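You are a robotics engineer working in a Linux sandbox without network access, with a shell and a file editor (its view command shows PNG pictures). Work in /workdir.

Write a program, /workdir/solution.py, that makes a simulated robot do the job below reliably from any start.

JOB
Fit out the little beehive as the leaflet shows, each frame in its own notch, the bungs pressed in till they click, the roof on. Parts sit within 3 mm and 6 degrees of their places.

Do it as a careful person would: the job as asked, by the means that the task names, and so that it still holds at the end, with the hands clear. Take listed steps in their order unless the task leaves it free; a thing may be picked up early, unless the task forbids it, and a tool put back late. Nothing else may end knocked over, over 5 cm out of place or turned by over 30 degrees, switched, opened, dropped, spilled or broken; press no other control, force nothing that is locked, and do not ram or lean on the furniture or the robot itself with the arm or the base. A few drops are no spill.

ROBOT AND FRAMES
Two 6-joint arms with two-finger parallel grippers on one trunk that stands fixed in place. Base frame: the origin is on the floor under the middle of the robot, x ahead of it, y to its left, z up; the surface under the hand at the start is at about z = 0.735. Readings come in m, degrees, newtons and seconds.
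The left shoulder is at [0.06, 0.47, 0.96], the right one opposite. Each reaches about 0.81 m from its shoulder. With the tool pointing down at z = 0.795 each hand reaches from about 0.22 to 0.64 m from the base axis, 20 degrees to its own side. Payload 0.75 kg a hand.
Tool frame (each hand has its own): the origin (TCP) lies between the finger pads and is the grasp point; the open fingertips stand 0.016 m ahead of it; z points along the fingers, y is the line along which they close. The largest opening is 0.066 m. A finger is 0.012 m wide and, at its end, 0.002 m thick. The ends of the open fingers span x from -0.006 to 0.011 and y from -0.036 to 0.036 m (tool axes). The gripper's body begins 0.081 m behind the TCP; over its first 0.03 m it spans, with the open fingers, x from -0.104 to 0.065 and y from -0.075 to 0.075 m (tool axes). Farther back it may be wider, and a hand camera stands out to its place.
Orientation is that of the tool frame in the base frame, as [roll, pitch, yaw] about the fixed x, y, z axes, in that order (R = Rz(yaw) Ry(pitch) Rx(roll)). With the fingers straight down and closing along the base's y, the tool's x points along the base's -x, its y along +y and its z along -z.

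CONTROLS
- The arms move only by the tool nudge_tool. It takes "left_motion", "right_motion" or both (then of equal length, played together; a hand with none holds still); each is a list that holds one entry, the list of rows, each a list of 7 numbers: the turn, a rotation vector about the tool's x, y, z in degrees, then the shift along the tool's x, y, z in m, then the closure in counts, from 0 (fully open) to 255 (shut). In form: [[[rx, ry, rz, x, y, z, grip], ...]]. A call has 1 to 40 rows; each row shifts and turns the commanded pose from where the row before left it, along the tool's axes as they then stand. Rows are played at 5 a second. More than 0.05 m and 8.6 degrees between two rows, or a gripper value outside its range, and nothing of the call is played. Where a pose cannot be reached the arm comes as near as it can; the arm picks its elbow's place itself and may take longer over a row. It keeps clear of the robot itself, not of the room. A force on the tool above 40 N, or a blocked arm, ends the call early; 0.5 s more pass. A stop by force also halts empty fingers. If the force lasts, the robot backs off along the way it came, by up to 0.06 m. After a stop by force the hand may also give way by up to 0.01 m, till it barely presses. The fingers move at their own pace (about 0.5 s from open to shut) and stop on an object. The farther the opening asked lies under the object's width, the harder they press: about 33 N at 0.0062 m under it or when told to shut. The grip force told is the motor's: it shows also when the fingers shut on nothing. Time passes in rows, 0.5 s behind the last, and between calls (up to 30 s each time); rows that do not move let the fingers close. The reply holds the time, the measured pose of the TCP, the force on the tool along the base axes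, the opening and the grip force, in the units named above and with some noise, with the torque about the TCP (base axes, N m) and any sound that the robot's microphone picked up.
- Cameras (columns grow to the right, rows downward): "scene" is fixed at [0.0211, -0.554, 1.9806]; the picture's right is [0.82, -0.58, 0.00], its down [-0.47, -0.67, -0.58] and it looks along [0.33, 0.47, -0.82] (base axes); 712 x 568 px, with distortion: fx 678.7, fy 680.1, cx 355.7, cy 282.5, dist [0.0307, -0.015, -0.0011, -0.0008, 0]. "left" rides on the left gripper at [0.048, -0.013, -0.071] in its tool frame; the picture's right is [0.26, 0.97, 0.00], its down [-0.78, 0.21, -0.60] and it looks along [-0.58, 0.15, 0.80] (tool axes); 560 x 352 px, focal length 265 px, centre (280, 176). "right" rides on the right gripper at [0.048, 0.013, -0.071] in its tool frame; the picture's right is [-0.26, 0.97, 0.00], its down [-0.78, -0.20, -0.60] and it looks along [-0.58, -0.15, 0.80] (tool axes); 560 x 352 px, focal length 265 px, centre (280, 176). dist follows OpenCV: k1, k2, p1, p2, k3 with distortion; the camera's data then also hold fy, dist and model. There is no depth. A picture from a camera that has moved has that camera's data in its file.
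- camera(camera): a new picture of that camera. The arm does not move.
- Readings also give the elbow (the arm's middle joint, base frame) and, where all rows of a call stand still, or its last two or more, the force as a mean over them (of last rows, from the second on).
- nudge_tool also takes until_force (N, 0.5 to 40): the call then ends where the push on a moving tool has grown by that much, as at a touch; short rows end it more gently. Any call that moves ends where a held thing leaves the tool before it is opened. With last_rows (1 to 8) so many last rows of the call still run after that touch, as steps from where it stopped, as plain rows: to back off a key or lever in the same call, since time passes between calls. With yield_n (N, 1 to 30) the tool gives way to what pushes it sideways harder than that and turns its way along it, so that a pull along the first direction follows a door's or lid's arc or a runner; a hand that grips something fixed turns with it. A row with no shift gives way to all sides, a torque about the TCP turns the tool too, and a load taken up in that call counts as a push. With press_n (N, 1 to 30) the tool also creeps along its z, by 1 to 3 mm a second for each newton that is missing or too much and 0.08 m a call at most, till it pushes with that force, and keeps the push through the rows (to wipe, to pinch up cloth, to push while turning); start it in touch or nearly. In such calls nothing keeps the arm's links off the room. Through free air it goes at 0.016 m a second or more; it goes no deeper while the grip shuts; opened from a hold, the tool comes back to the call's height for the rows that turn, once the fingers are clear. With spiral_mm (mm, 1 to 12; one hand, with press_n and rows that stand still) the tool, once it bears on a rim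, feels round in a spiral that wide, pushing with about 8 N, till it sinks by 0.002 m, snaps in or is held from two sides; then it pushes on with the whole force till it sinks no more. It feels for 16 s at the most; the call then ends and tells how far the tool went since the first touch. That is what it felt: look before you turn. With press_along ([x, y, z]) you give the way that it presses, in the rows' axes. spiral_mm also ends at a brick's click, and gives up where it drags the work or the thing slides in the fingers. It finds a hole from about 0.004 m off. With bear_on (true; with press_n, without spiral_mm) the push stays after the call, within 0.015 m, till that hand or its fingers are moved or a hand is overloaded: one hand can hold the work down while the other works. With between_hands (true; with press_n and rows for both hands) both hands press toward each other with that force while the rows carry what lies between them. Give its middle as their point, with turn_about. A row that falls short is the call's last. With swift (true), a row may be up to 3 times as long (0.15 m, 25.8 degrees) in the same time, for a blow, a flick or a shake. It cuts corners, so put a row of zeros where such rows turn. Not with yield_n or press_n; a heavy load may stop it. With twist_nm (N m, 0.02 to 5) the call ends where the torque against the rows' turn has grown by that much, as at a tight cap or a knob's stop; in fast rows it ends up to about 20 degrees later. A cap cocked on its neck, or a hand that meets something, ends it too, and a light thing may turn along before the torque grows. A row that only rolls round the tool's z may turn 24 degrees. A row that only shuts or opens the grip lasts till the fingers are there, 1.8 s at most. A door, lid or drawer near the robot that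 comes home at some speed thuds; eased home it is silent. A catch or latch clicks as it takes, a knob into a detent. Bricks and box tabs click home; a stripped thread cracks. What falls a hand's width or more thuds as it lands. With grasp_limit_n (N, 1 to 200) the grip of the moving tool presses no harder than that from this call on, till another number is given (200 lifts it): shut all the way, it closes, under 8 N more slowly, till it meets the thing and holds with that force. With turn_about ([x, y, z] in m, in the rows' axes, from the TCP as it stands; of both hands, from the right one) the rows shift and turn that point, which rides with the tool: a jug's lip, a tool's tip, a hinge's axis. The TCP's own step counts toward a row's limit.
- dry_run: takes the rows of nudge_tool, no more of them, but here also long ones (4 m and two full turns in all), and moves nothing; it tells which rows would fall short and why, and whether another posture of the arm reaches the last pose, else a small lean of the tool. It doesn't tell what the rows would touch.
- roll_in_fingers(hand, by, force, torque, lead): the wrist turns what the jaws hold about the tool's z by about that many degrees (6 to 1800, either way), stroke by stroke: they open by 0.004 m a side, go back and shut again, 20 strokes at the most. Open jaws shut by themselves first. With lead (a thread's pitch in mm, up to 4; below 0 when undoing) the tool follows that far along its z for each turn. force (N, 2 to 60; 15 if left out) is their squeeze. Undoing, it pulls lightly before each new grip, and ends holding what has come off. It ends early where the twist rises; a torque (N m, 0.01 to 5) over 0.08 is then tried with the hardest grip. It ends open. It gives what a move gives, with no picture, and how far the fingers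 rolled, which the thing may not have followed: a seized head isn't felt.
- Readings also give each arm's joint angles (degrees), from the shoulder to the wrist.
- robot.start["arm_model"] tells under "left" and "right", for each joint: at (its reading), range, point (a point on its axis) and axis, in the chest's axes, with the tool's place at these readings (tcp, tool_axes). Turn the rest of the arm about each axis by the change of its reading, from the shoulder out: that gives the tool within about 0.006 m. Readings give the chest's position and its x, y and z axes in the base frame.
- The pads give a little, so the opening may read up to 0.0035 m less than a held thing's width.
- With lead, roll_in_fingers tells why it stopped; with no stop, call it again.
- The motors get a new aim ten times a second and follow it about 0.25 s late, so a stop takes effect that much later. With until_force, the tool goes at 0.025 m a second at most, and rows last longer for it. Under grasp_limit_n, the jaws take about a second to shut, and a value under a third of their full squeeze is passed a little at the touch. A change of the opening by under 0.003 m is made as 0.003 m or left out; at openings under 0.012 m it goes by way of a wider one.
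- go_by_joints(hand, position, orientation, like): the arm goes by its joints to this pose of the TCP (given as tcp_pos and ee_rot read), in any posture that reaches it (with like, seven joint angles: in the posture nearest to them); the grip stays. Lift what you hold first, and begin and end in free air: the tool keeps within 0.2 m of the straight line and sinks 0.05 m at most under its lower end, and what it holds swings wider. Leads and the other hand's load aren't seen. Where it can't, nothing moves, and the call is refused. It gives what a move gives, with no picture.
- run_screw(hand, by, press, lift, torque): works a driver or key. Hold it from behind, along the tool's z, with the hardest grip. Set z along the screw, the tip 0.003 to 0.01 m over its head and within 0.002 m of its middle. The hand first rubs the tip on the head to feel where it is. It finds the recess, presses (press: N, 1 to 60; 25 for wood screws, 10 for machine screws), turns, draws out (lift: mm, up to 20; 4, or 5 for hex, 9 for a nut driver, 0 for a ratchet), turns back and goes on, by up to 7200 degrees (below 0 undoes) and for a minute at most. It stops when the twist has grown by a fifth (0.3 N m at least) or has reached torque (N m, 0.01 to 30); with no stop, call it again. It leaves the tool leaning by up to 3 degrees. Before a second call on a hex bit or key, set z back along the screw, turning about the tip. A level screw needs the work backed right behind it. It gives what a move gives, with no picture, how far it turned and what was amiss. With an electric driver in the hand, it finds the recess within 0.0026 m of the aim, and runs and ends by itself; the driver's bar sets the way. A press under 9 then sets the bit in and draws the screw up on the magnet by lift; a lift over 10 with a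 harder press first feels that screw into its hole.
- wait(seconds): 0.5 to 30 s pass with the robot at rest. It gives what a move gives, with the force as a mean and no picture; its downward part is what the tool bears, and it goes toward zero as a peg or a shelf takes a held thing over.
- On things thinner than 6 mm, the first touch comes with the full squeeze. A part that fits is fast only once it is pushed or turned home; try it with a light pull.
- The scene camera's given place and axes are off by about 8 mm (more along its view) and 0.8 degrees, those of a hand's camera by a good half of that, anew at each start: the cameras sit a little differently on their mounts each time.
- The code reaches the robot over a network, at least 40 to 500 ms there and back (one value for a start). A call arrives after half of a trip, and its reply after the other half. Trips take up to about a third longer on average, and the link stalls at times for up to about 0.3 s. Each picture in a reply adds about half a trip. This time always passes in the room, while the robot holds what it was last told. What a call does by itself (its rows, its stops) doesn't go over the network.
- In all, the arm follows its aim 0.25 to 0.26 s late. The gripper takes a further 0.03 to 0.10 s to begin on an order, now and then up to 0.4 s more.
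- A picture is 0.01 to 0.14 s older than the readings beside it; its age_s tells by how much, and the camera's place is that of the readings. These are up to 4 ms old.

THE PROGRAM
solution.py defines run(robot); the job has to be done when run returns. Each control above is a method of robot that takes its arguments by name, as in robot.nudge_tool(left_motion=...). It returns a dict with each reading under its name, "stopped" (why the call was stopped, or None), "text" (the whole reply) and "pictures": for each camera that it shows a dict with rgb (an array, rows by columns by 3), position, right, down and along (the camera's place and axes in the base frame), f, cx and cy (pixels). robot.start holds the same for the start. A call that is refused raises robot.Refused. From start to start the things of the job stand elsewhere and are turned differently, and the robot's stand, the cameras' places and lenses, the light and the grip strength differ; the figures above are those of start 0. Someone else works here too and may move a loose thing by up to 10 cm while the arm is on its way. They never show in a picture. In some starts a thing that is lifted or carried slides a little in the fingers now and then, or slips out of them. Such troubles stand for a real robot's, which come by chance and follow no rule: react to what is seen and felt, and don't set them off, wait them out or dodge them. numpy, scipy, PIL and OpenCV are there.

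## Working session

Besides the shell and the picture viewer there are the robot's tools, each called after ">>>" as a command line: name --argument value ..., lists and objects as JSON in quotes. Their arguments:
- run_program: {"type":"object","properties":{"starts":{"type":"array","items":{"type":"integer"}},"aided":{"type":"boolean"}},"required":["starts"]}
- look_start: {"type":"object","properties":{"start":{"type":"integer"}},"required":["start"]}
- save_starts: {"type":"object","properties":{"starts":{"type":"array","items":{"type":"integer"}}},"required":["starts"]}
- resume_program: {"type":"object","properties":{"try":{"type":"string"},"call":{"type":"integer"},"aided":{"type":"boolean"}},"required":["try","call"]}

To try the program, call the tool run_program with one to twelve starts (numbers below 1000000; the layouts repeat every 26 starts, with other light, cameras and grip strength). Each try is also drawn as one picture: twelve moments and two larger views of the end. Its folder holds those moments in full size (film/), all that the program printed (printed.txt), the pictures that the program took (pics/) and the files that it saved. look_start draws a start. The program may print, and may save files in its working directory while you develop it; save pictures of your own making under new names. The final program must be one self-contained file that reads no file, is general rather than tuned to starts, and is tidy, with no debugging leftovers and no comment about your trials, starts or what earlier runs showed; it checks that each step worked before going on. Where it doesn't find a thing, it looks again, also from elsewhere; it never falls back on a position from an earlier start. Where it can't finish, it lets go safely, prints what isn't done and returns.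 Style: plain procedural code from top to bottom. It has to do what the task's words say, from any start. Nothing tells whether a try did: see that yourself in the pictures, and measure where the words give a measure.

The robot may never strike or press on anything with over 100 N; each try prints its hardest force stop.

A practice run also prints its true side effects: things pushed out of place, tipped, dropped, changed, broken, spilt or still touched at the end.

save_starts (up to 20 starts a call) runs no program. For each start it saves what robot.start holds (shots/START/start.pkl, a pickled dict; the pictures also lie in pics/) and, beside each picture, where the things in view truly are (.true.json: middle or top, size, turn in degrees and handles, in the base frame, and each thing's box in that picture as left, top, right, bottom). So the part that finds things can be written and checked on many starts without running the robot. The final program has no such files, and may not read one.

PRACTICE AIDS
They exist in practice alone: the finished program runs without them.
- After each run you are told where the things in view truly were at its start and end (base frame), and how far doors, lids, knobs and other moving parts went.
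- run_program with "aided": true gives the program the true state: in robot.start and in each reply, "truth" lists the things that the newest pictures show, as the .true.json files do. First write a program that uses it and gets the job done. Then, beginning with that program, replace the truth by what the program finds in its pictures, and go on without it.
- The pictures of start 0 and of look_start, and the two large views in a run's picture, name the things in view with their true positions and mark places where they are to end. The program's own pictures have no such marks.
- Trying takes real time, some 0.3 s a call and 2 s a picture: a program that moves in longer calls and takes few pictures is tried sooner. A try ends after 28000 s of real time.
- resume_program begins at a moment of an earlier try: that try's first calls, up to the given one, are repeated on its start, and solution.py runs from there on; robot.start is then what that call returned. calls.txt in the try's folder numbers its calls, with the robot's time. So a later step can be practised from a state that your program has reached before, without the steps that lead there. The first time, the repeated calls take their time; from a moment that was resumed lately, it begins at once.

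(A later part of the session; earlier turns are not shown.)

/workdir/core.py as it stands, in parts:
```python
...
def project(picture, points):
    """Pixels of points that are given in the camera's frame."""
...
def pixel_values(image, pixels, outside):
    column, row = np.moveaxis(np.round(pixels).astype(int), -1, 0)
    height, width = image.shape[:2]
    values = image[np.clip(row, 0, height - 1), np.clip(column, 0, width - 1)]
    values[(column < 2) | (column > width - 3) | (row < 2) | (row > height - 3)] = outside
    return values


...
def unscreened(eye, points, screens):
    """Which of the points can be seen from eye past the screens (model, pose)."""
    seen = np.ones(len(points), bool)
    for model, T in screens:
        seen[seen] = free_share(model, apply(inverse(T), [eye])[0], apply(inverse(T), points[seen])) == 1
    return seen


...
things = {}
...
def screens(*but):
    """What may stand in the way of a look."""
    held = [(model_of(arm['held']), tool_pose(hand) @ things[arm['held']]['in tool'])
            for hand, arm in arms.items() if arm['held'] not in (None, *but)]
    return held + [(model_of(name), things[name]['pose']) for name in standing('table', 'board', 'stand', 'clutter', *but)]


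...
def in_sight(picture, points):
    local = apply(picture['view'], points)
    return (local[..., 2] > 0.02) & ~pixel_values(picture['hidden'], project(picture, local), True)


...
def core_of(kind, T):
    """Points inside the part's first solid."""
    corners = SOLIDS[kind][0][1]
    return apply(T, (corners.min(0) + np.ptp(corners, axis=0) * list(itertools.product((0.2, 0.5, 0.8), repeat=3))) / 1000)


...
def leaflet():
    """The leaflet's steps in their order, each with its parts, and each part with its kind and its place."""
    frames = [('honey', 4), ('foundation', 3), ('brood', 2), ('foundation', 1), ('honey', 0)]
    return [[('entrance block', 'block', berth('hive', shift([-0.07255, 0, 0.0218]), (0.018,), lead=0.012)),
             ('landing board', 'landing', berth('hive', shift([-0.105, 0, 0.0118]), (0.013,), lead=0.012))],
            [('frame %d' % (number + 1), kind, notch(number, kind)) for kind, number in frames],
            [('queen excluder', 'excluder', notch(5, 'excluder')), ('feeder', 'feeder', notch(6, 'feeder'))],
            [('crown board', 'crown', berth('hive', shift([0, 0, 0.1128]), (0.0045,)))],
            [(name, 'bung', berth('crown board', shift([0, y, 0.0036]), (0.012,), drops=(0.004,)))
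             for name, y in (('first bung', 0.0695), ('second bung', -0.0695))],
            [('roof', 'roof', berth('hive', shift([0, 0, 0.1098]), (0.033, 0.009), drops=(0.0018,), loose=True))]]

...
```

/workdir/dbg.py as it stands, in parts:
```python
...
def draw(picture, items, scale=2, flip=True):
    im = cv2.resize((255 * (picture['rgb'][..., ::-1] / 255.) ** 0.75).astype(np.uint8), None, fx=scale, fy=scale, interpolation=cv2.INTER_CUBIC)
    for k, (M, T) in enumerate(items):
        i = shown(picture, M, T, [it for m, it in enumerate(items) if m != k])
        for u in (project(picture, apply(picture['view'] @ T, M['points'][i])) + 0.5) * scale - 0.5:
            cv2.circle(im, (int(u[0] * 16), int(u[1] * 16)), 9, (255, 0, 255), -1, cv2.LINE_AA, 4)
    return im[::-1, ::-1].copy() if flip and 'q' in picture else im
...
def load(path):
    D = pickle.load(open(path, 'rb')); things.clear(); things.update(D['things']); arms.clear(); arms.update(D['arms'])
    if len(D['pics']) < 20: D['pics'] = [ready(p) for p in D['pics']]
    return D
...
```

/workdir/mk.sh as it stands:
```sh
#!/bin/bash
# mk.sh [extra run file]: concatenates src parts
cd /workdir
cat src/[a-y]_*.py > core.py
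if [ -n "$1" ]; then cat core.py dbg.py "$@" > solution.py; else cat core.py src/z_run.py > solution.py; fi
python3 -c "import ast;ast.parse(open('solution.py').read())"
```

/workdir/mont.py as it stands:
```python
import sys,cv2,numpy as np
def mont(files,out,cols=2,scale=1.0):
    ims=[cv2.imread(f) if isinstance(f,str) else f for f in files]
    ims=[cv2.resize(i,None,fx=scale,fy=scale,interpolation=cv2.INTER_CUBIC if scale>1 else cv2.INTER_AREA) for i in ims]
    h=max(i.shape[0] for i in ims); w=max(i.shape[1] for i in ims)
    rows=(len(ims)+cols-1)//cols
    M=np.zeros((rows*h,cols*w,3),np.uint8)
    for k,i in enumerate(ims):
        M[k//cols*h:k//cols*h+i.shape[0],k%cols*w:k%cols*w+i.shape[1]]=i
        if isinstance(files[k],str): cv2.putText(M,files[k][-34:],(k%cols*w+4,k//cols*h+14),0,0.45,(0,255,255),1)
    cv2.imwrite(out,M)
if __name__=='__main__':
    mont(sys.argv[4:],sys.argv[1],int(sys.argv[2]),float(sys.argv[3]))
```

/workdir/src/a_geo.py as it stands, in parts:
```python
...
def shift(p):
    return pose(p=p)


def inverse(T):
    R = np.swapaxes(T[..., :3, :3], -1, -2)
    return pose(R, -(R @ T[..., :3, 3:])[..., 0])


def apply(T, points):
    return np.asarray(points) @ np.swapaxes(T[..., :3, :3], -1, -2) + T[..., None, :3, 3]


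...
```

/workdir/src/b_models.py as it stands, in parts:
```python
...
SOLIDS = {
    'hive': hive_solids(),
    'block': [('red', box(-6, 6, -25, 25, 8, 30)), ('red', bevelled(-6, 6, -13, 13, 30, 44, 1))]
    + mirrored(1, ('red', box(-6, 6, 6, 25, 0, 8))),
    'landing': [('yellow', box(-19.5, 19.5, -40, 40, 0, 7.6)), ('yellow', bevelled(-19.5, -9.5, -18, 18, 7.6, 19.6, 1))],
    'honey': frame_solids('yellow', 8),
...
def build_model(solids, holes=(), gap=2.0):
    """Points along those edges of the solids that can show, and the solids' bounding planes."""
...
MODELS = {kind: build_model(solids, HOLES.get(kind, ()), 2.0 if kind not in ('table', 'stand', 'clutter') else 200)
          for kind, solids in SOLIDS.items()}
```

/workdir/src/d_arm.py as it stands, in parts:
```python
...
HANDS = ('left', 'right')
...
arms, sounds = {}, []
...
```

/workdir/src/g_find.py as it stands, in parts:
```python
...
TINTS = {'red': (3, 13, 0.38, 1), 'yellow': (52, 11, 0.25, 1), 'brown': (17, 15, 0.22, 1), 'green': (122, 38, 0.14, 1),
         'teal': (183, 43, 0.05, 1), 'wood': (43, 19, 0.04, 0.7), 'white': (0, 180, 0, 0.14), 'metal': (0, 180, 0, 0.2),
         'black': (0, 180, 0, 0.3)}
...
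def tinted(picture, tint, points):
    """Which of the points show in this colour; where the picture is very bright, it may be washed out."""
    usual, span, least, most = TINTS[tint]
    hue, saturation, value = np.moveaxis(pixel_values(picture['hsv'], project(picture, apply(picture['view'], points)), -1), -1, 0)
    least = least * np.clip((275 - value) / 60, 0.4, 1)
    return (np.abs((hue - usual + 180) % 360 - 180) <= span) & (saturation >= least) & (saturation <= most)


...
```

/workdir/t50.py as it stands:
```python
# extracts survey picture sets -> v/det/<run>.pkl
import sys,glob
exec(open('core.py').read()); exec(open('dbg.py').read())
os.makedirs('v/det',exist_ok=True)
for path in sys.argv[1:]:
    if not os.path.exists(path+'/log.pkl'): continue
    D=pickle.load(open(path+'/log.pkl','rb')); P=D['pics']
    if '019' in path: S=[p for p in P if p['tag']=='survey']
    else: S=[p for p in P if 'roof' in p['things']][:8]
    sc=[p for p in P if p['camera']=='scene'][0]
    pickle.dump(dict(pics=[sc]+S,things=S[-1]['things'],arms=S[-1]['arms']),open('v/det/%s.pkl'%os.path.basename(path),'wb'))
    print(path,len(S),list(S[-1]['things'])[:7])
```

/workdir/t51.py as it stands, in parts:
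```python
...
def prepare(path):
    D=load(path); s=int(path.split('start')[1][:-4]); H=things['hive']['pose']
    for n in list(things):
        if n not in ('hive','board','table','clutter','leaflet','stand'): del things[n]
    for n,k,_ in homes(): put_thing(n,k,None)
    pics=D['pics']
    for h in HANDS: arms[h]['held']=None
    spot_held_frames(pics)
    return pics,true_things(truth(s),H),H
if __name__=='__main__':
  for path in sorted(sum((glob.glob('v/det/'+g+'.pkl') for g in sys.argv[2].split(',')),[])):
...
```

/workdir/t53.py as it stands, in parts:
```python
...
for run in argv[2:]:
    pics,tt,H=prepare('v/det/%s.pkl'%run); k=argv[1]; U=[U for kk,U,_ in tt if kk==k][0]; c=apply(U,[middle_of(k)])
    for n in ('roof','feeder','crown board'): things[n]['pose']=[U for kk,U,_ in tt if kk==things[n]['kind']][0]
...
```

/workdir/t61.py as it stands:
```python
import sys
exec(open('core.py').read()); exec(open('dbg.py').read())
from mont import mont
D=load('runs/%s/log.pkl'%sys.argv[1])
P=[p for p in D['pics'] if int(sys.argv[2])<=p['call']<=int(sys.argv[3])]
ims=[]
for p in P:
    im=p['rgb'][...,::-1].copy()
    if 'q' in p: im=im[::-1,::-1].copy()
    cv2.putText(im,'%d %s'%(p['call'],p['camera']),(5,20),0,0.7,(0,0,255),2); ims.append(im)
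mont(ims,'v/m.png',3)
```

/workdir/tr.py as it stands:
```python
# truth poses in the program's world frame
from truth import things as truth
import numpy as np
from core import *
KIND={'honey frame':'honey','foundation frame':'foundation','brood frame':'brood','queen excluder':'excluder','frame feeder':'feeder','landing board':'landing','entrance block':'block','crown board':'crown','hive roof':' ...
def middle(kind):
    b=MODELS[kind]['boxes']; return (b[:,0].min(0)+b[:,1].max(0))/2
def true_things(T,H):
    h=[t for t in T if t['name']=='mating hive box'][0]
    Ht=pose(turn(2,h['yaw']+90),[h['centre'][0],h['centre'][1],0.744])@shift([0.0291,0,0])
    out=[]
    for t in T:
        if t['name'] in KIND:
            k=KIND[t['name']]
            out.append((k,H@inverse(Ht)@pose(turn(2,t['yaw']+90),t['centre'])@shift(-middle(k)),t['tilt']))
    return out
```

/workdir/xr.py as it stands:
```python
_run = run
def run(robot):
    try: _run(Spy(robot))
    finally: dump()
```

```bash
cd /workdir && python3 t50.py runs/040_start* runs/037_start* > /dev/null; cat > t69.py <<'E'
import sys,glob
sys.argv=['','all','x']
exec(open('t51.py').read().replace("__name__=='__main__'","0"))
for path in sorted(glob.glob('v/det/*.pkl')):
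    L=[]
    def note(*a): L.append(a)
    pics,tt,H=prepare(path)
    err=lambda n:min(np.linalg.norm(things[n]['pose'][:3,3]-U[:3,3]) for kk,U,_ in tt if kk==things[n]['kind'])*1000 if things[n]['pose'] is not None else -1
    print(path[6:-4],[round(err(n),1) for n in ['frame %d'%k for k in range(1,6)]+['queen excluder']],' | '.join(' '.join(x.split()[1] for x in a[1:]) for a in L),flush=True)
E
python3 t69.py 2>&1 | sed 's/np.float64//g'
```

```text
019_start0 [(1.3), (1.3), (0.8), (1.4), (1.7), (1.1)] 0.00 1.00 0.00 | 0.00 1.00 0.00 | 1.00 0.06 0.00 | 0.83 0.31 0.00 | 0.00 0.69 0.20 | 1.00
019_start1 [(1.6), (0.6), (0.5), (0.2), (0.5), (1.3)] 0.00 1.00 0.00 | 0.00 1.00 0.00 | 1.00 0.00 0.00 | 1.00 0.00 0.00 | 0.00 0.00 1.00 | 0.97
019_start10 [(0.7), (0.8), (1.8), (1.1), (1.2), (1.3)] 0.00 1.00 0.00 | 0.00 1.00 0.00 | 1.00 0.00 0.00 | 1.00 0.00 0.00 | 0.00 0.00 1.00 | 1.00
019_start13 [(2.0), (1.0), (2.1), (0.9), (2.2), (1.4)] 0.00 1.00 0.00 | 0.00 1.00 0.00 | 1.00 0.00 0.00 | 1.00 0.00 0.00 | 0.00 0.00 0.81 | 0.89
019_start14 [(0.6), (0.4), (0.6), (0.1), (0.5), (1.6)] 0.00 1.00 0.00 | 0.00 1.00 0.00 | 1.00 0.00 0.00 | 1.00 0.00 0.00 | 0.00 0.00 1.00 | 0.95
019_start17 [(0.4), (0.9), (0.5), (0.4), (0.7), (0.7)] 0.00 1.00 0.00 | 0.00 1.00 0.00 | 1.00 0.00 0.00 | 1.00 0.00 0.00 | 0.00 0.16 0.75 | 1.00
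019_start20 [(1.5), (1.0), (0.2), (0.5), (1.5), (1.3)] 0.00 0.89 0.00 | 0.00 0.82 0.00 | 0.94 0.00 0.00 | 0.94 0.00 0.00 | 0.00 0.00 1.00 | 0.95
019_start21 [(1.0), (0.8), (0.8), (0.4), (0.9), (1.6)] 0.00 1.00 0.00 | 0.00 1.00 0.00 | 1.00 0.00 0.00 | 1.00 0.00 0.00 | 0.00 0.00 0.64 | 1.00
019_start23 [(0.3), (0.9), (0.4), (0.0), (0.4), (1.2)] 0.00 1.00 0.00 | 0.00 0.98 0.00 | 0.98 0.05 0.00 | 0.94 0.06 0.00 | 0.00 0.52 0.37 | 0.95
019_start3 [(0.6), (0.5), (0.2), (0.4), (0.1), (1.0)] 0.00 0.93 0.00 | 0.00 0.94 0.00 | 1.00 0.00 0.00 | 1.00 0.00 0.00 | 0.00 0.00 1.00 | 1.00
Traceback (most recent call last):
  File "/workdir/t69.py", line 9, in <module>
    print(path[6:-4],[round(err(n),1) for n in ['frame %d'%k for k in range(1,6)]+['queen excluder']],' | '.join(' '.join(x.split()[1] for x in a[1:]) for a in L),flush=True)
                            ~~~^^^
  File "/workdir/t69.py", line 8, in <lambda>
    err=lambda n:min(np.linalg.norm(things[n]['pose'][:3,3]-U[:3,3]) for kk,U,_ in tt if kk==things[n]['kind'])*1000 if things[n]['pose'] is not None else -1
                 ~~~^^^^^^^^^^^^^^^^^^^^^^^^^^^^^^^^^^^^^^^^^^^^^^^^^^^^^^^^^^^^^^^^^^^^^^^^^^^^^^^^^^^^^^^^^^^
ValueError: min() iterable argument is empty
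```

```bash
cd /workdir && python3 - <<'E'
def sub(p,a,b):
    s=open(p).read(); assert s.count(a)==1,(p,a,s.count(a)); open(p,'w').write(s.replace(a,b))
p='src/g_find.py'
sub(p,"    least = least * np.clip((275 - value) / 60, 0.4, 1)\n","    saturation = np.minimum(saturation / np.clip((275 - value) / 60, 0.4, 1), 1)\n")
sub(p,"'wood': (43, 19, 0.04, 0.7), 'white': (0, 180, 0, 0.14), 'metal': (0, 180, 0, 0.2),","'wood': (43, 19, 0.04, 0.8), 'white': (0, 180, 0, 0.16), 'metal': (0, 180, 0, 0.26),")
sub('t69.py',"min(np.linalg.norm(things[n]['pose'][:3,3]-U[:3,3]) for kk,U,_ in tt if kk==things[n]['kind'])","min([np.linalg.norm(things[n]['pose'][:3,3]-U[:3,3]) for kk,U,_ in tt if kk==things[n]['kind']]+[0.099])")
E
./mk.sh xr.py; grep -n "def truth" -A12 tr.py; python3 t69.py 2>&1 | sed 's/np.float64//g; s/[(),]//g; s/0\.00/0/g; s/1\.00/1/g'
```

```text
019_start0 [1.3 1.3 0.8 1.4 1.7 1.1] 0 1 0 | 0 0.98 0 | 1 0 0 | 0.83 0 0 | 0 0.72 0.20 | 1
019_start1 [1.6 0.6 0.5 0.2 0.5 1.3] 0 1 0 | 0 1 0 | 1 0 0 | 1 0 0 | 0 0 1 | 1
019_start10 [0.7 0.8 1.8 1.1 1.2 1.3] 0 1 0 | 0 1 0 | 1 0 0 | 1 0 0 | 0 0 1 | 1
019_start13 [2.0 1.0 2.1 0.9 2.2 1.4] 0 1 0 | 0 1 0 | 1 0 0 | 1 0 0 | 0 0 0.81 | 0.94
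019_start14 [0.6 0.4 0.6 0.1 0.5 1.6] 0 1 0 | 0 1 0 | 1 0 0 | 1 0 0 | 0 0 1 | 0.98
019_start17 [0.4 0.9 0.5 0.4 0.7 0.7] 0 1 0 | 0 1 0 | 1 0 0 | 1 0 0 | 0 0.16 0.75 | 1
019_start20 [1.5 1.0 0.2 0.5 1.5 1.3] 0 0.89 0 | 0 0.76 0 | 0.94 0 0 | 0.94 0 0 | 0 0 1 | 1
019_start21 [1.0 0.8 0.8 0.4 0.9 1.6] 0 1 0 | 0 1 0 | 1 0 0 | 1 0 0 | 0 0.02 0.64 | 1
019_start23 [0.3 0.9 0.4 0.0 0.4 1.2] 0 1 0 | 0 0.98 0 | 0.98 0 0 | 0.94 0 0 | 0 0.54 0.37 | 1
019_start3 [0.6 0.5 0.2 0.4 0.1 1.0] 0 0.93 0 | 0 0.96 0 | 1 0 0 | 1 0 0 | 0 0 1 | 1
019_start5 [0.8 0.9 99.0 0.4 0.6 0.8] 0 1 0 | 0 0.98 0 | 1 0 0 | 1 0 0 | 0 0 1 | 1
019_start8 [0.8 0.6 0.9 0.4 1.0 1.0] 0 0.97 0 | 0 0.96 0 | 1 0 0 | 1 0 0 | 0 0 1 | 1
032_start2 [3.3 2.7 4.1 2.7 3.3 1.4] 0 1 0 | 0 0.90 0 | 0.99 0 0 | 1 0 0 | 0 0 1 | 0.92
032_start3 [0.7 0.6 1.9 0.5 0.3 0.7] 0 0.98 0 | 0 0.99 0 | 1 0 0 | 1 0 0 | 0 0 1 | 1
032_start4 [0.4 1.1 0.9 1.1 0.2 1.2] 0 0.42 0.28 | 0 0.43 0.27 | 0.96 0 0 | 1 0 0 | 0 0 1 | 0.96
032_start7 [0.6 0.8 0.7 0.7 0.6 0.7] 0 1 0 | 0 0.99 0 | 1 0 0 | 1 0 0 | 0 0 1 | 0.94
032_start9 [2.2 1.2 2.1 1.5 2.8 1.5] 0 0.97 0 | 0 0.94 0 | 1 0 0 | 1 0 0 | 0 0 1 | 0.98
033_start0 [1.9 1.5 2.4 2.0 2.4 1.2] 0 1 0 | 0 1 0 | 1 0 0 | 1 0 0 | 0 0.26 0.71 | 1
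033_start1 [1.3 0.5 0.7 0.8 0.5 1.6] 0 1 0 | 0 1 0 | 1 0 0 | 1 0 0 | 0 0.13 0.81 | 0.96
033_start2 [3.2 2.7 3.9 2.7 3.4 1.6] 0 1 0 | 0 0.90 0 | 1 0 0 | 1 0 0 | 0 0 1 | 0.92
033_start3 [0.3 0.8 0.3 0.5 0.4 0.9] 0 0.92 0 | 0 0.92 0 | 1 0 0 | 1 0 0 | 0 0 1 | 1
033_start9 [1.5 2.3 1.5 1.4 1.7 1.3] 0 0.98 0 | 0 0.94 0.01 | 1 0 0 | 1 0 0 | 0 0 1 | 1
037_start10 [1.1 1.0 1.7 0.7 1.1 1.4] 0.12 0.73 0 | 0.02 0.83 0 | 0.99 0 0 | 0.99 0 0 | 0 0 1 | 0.97
037_start13 [1.7 1.2 3.1 1.0 1.9 0.9] 0 0.94 0.02 | 0.03 0.93 0 | 0.95 0 0 | 0.96 0 0 | 0 0 0.96 | 0.82
037_start14 [1.1 0.9 0.4 0.8 0.9 1.3] 0 1 0 | 0 1 0 | 1 0 0 | 1 0 0 | 0 0 1 | 0.81
037_start20 [0.8 0.7 0.5 0.7 1.1 1.3] 0 0.89 0 | 0 0.84 0 | 0.97 0 0 | 1 0 0 | 0 0 1 | 0.90
037_start21 [1.6 1.2 1.7 1.1 2.0 1.2] 0 0.96 0 | 0.01 0.96 0 | 1 0 0 | 1 0 0 | 0 0 0.99 | 0.94
037_start23 [1.1 0.2 1.3 0.4 1.2 1.5] 0.15 0.82 0 | 0.25 0.73 0 | 0.92 0.06 0 | 0.51 0.11 0.38 | 0 0.71 0.27 | 0.94
037_start6 [0.6 0.7 1.3 0.7 0.8 1.1] 0 0.98 0 | 0.03 0.95 0 | 1 0 0 | 1 0 0 | 0 0 1 | 1
037_start8 [0.6 1.3 1.2 0.4 0.3 1.1] 0.15 0.81 0 | 0.21 0.54 0 | 0.87 0 0 | 1 0 0 | 0.25 0 0.65 | 1
Traceback most recent call last:
  File "/workdir/t69.py" line 7 in <module>
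    picsttH=preparepath
              ~~~~~~~^^^^^^
  File "<string>" line 21 in prepare
  File "/workdir/truth.py" line 5 in things
    for t in json.loadopenf'/workdir/shots/{s}/pics/000_{c}.true.json'['things']:
                       ~~~~^^^^^^^^^^^^^^^^^^^^^^^^^^^^^^^^^^^^^^^^^^^^^^
FileNotFoundError: [Errno 2] No such file or directory: '/workdir/shots/30/pics/000_scene.true.json'
```

```bash
cd /workdir && sed -i 's/true_things(truth(s),H)/true_things(truth(s%26),H)/' t51.py && cat > t70.py <<'E'
import sys,glob
sys.argv=['','all','x']
exec(open('t51.py').read().replace("__name__=='__main__'","0"))
A=[]
for path in sorted(glob.glob('v/det/*.pkl')):
    D=load(path); pictures=D['pics']
    for n in list(things):
        if n not in ('hive','board','table','clutter','leaflet','stand'): del things[n]
    for h in HANDS: arms[h]['held']=None
    Ts=[things['board']['pose']@shift([0.078,y,0]) for y in 0.187+0.052*np.arange(5)]; row=[]
    for T in Ts:
        blinds=screens()+[(MODELS['honey'],U) for U in Ts if U is not T]; r=[]
        for pts in (core_of('honey',T), apply(T,np.array(list(itertools.product((-0.02,0,0.02),(0,),(0.035,0.045,0.055)))))):
            b=blinds+([(build_model(SOLIDS['honey'][:1]),T)] if len(pts)<20 else [])
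            v=np.vstack([pixel_values(p['rgb'].astype(float),project(p,apply(p['view'],pts)),0)[in_sight(p,pts)&unscreened(inverse(p['view'])[:3,3],pts,b)] for p in pictures])
            r+=list(v.mean(0)) if len(v) else [0,0,0]
        row.append(r)
    A.append(row)
A=np.array(A); np.save('v/cols.npy',A); np.set_printoptions(precision=0)
print(A.mean(0)); print(A.std(0))
kinds=[0,0,1,1,2]
for sl in (slice(0,3),slice(0,6)):
    typ=np.array([A[:,:2,sl].mean((0,1)),A[:,2:4,sl].mean((0,1)),A[:,4,sl].mean(0)]); M=[]
    for a in A:
        C=((a[:,None,sl]-typ)**2).sum(-1); costs=sorted((sum(C[i,k] for i,k in enumerate(p)),p) for p in set(itertools.permutations(kinds)))
        right=[c for c,p in costs if list(p)==kinds][0]; M.append(min(c for c,p in costs if list(p)!=kinds)-right)
    print(np.sort(M))
E
python3 t70.py
```

```text
[[234. 233. 228. 119. 101.  57.]
 [237. 235. 229. 144. 120.  68.]
 [235. 221. 139. 165. 130.  61.]
 [233. 219. 136. 158. 129.  61.]
 [168. 127. 103. 107.  74.  40.]]
[[13. 13. 17. 42. 40. 34.]
 [11. 12. 17. 34. 39. 44.]
 [10. 13. 25. 30. 34. 33.]
 [15. 17. 25. 43. 44. 29.]
 [20. 25. 28. 33. 36. 25.]]
[-16849.   5296.   5729.   6451.   7272.   7867.  10109.  11378.  11917.  12480.  12698.  13241.  13347.  13364.  14607.  14946.  14984.  15593.  15930.  16027.  16828.  16944.  17249.  17446.  18273.  18563.  18653.
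  18828.  18877.  19007.  19197.  19379.  19441.  19447.  19817.  19880.  20092.  20334.  21332.  22209.  23679.  23705.]
[-2751.   516.  2597.  7542.  7925. 10453. 10498. 10537. 12093. 12688. 13045. 14044. 14073. 14110. 14403. 14760. 14790. 14993. 15114. 16429. 16474. 17369. 18711. 19460. 19513. 20043. 20236. 20274. 20411. 20434. 21045.
 21381. 21762. 21796. 21817. 22296. 22606. 23042. 24010. 24706. 24899. 24985.]
```

```bash
cd /workdir && python3 - <<'E'
import numpy as np,glob,itertools
np.set_printoptions(precision=0,suppress=True,linewidth=200)
A=np.load('v/cols.npy'); names=sorted(glob.glob('v/det/*.pkl')); kinds=[0,0,1,1,2]
typ=np.array([A[:,:2,:3].mean((0,1)),A[:,2:4,:3].mean((0,1)),A[:,4,:3].mean(0)]); M=[]
for a in A:
    C=((a[:,None,:3]-typ)**2).sum(-1); costs=sorted((sum(C[i,k] for i,k in enumerate(p)),p) for p in set(itertools.permutations(kinds)))
    M.append(min(c for c,p in costs if list(p)!=kinds)-[c for c,p in costs if list(p)==kinds][0])
for k in np.argsort(M)[:5]: print(names[k],M[k]); print(A[k])
E
python3 t61.py 037_start23 35 60
```

```text
v/det/037_start23.pkl -16848.981930067475
[[214. 210. 202. 159. 146.  86.]
 [227. 220. 201. 156. 139.  90.]
 [219. 199. 127. 170. 142.  63.]
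 [173. 155. 111. 177. 145.  60.]
 [211. 192. 184.  90.  55.  25.]]
v/det/040_start43.pkl 5295.694413825151
[[231. 227. 210. 187. 176. 140.]
 [232. 228. 213. 185. 167. 117.]
 [234. 225. 176. 205. 178.  99.]
 [220. 208. 163. 210. 188. 112.]
 [213. 185. 160. 147. 112.  77.]]
v/det/037_start8.pkl 5729.144760389663
[[205. 209. 195.   0.   0.   0.]
 [203. 194. 167. 250. 247. 246.]
 [225. 209. 133. 181. 148.  94.]
 [230. 214. 125. 157. 126.  52.]
 [178. 139.  93. 112.  76.  28.]]
v/det/040_start38.pkl 6450.951467347271
[[227. 218. 194. 172. 156. 112.]
 [233. 224. 204. 195. 174. 128.]
 [243. 231. 157. 216. 197. 162.]
 [236. 215. 126. 245. 232. 133.]
 [146. 103.  72. 255. 248. 157.]]
v/det/040_start42.pkl 7272.029571547773
[[250. 250. 247. 155. 137.  87.]
 [253. 253. 250. 151. 128.  73.]
 [253. 252. 206. 167. 134.  63.]
 [252. 250. 206. 163. 140.  75.]
 [212. 178. 152. 139. 103.  62.]]
```

View /workdir/v/m.png

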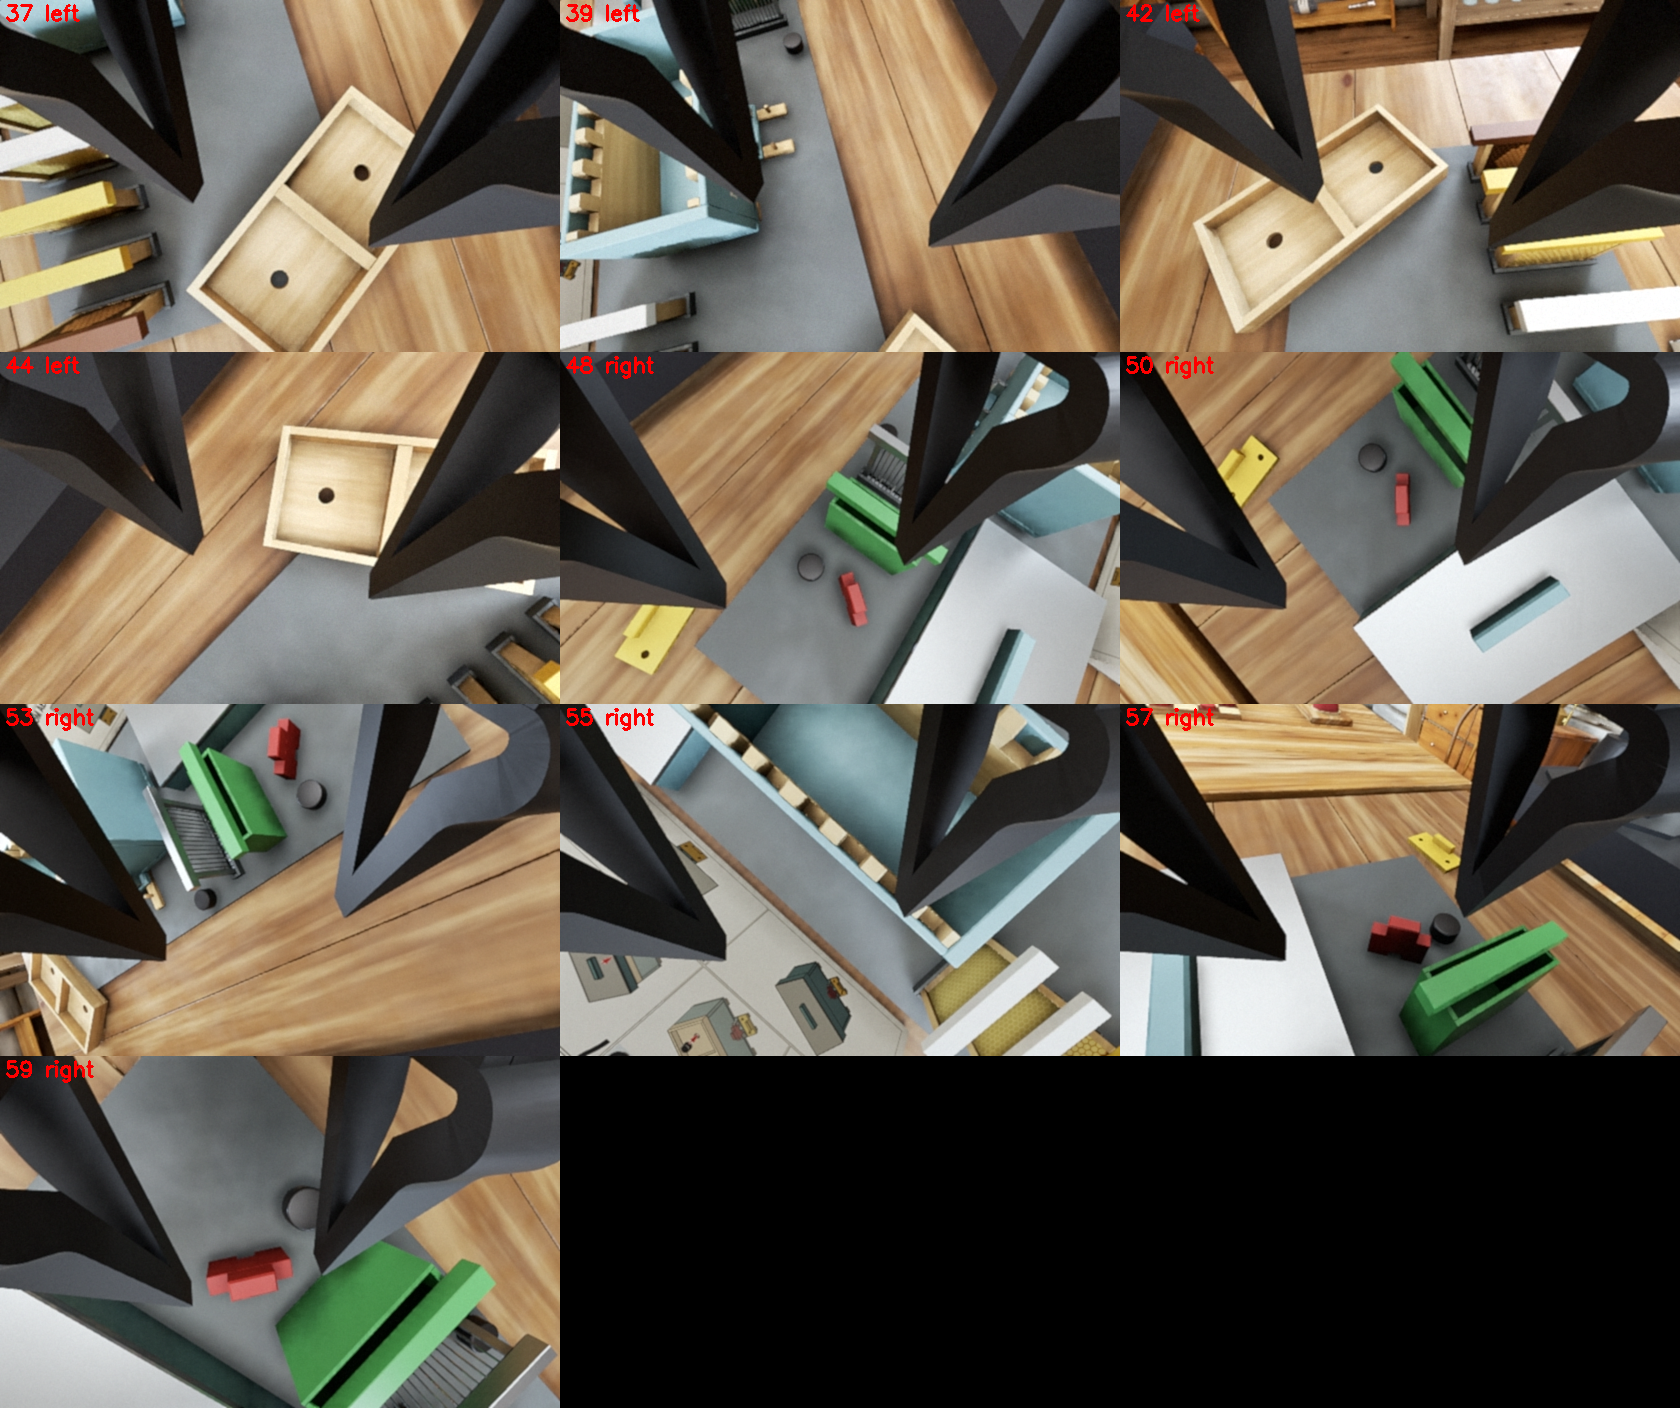

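```bash
cd /workdir && sed -i "s/pictures=D\['pics'\]/pictures=[p for p in D['pics'] if p['camera']=='left']/" t70.py && python3 t70.py && python3 - <<'E'
import pickle,numpy as np,cv2,sys
sys.argv=['','all','x']
exec(open('t51.py').read().replace("__name__=='__main__'","0"))
ims=[]
for r in ('037_start23','019_start0','032_start4','037_start8'):
    D=load('v/det/%s.pkl'%r); p=D['pics'][0]
    Ts=[things['board']['pose']@shift([0.078,y,0]) for y in 0.187+0.052*np.arange(5)]
    im=draw(p,[(MODELS['honey'],T) for T in Ts],scale=4); c=(project(p,apply(p['view']@Ts[2],[[0,0,0.04]]))[0]*4).astype(int)
    ims.append(im[max(c[1]-350,0):c[1]+350,max(c[0]-350,0):c[0]+350])
from mont import mont
mont(ims,'v/m.png',2)
E
```

```text
[[203. 202. 200.  76.  61.  27.]
 [240. 240. 237.  87.  67.  29.]
 [238. 226. 143. 139. 108.  46.]
 [238. 225. 140. 126. 103.  50.]
 [168. 126. 102.  87.  57.  29.]]
[[84. 84. 83. 57. 47. 26.]
 [12. 12. 14. 62. 50. 28.]
 [13. 16. 27. 64. 57. 34.]
 [15. 17. 26. 70. 61. 34.]
 [19. 22. 25. 40. 29. 18.]]
[-91322. -88961. -76576. -70287. -60166. -58535.   6398.   6640.   7164.   7254.   8192.   9337.   9551.  10839.  11712.  11930.  12049.  12264.  12811.  13223.  13439.  13505.  13768.  13772.  14541.  14614.  14959.
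  15176.  15413.  15683.  16049.  16050.  16262.  16471.  16589.  16960.  17312.  17423.  17694.  17861.  18700.  19400.]
[-91050. -87905. -83912. -77883. -59995. -58339. -31696. -16518. -11143.  -7931.  -7090.  -6855.  -5364.   -890.   5135.   7415.   7796.   7845.   7856.   8705.  10131.  10249.  10527.  11542.  13791.  14265.  14567.
  14643.  14653.  15642.  16951.  18327.  19651.  30117.  31098.  31225.  40161.  44291.  53537.  54042.  55690.  56931.]
```

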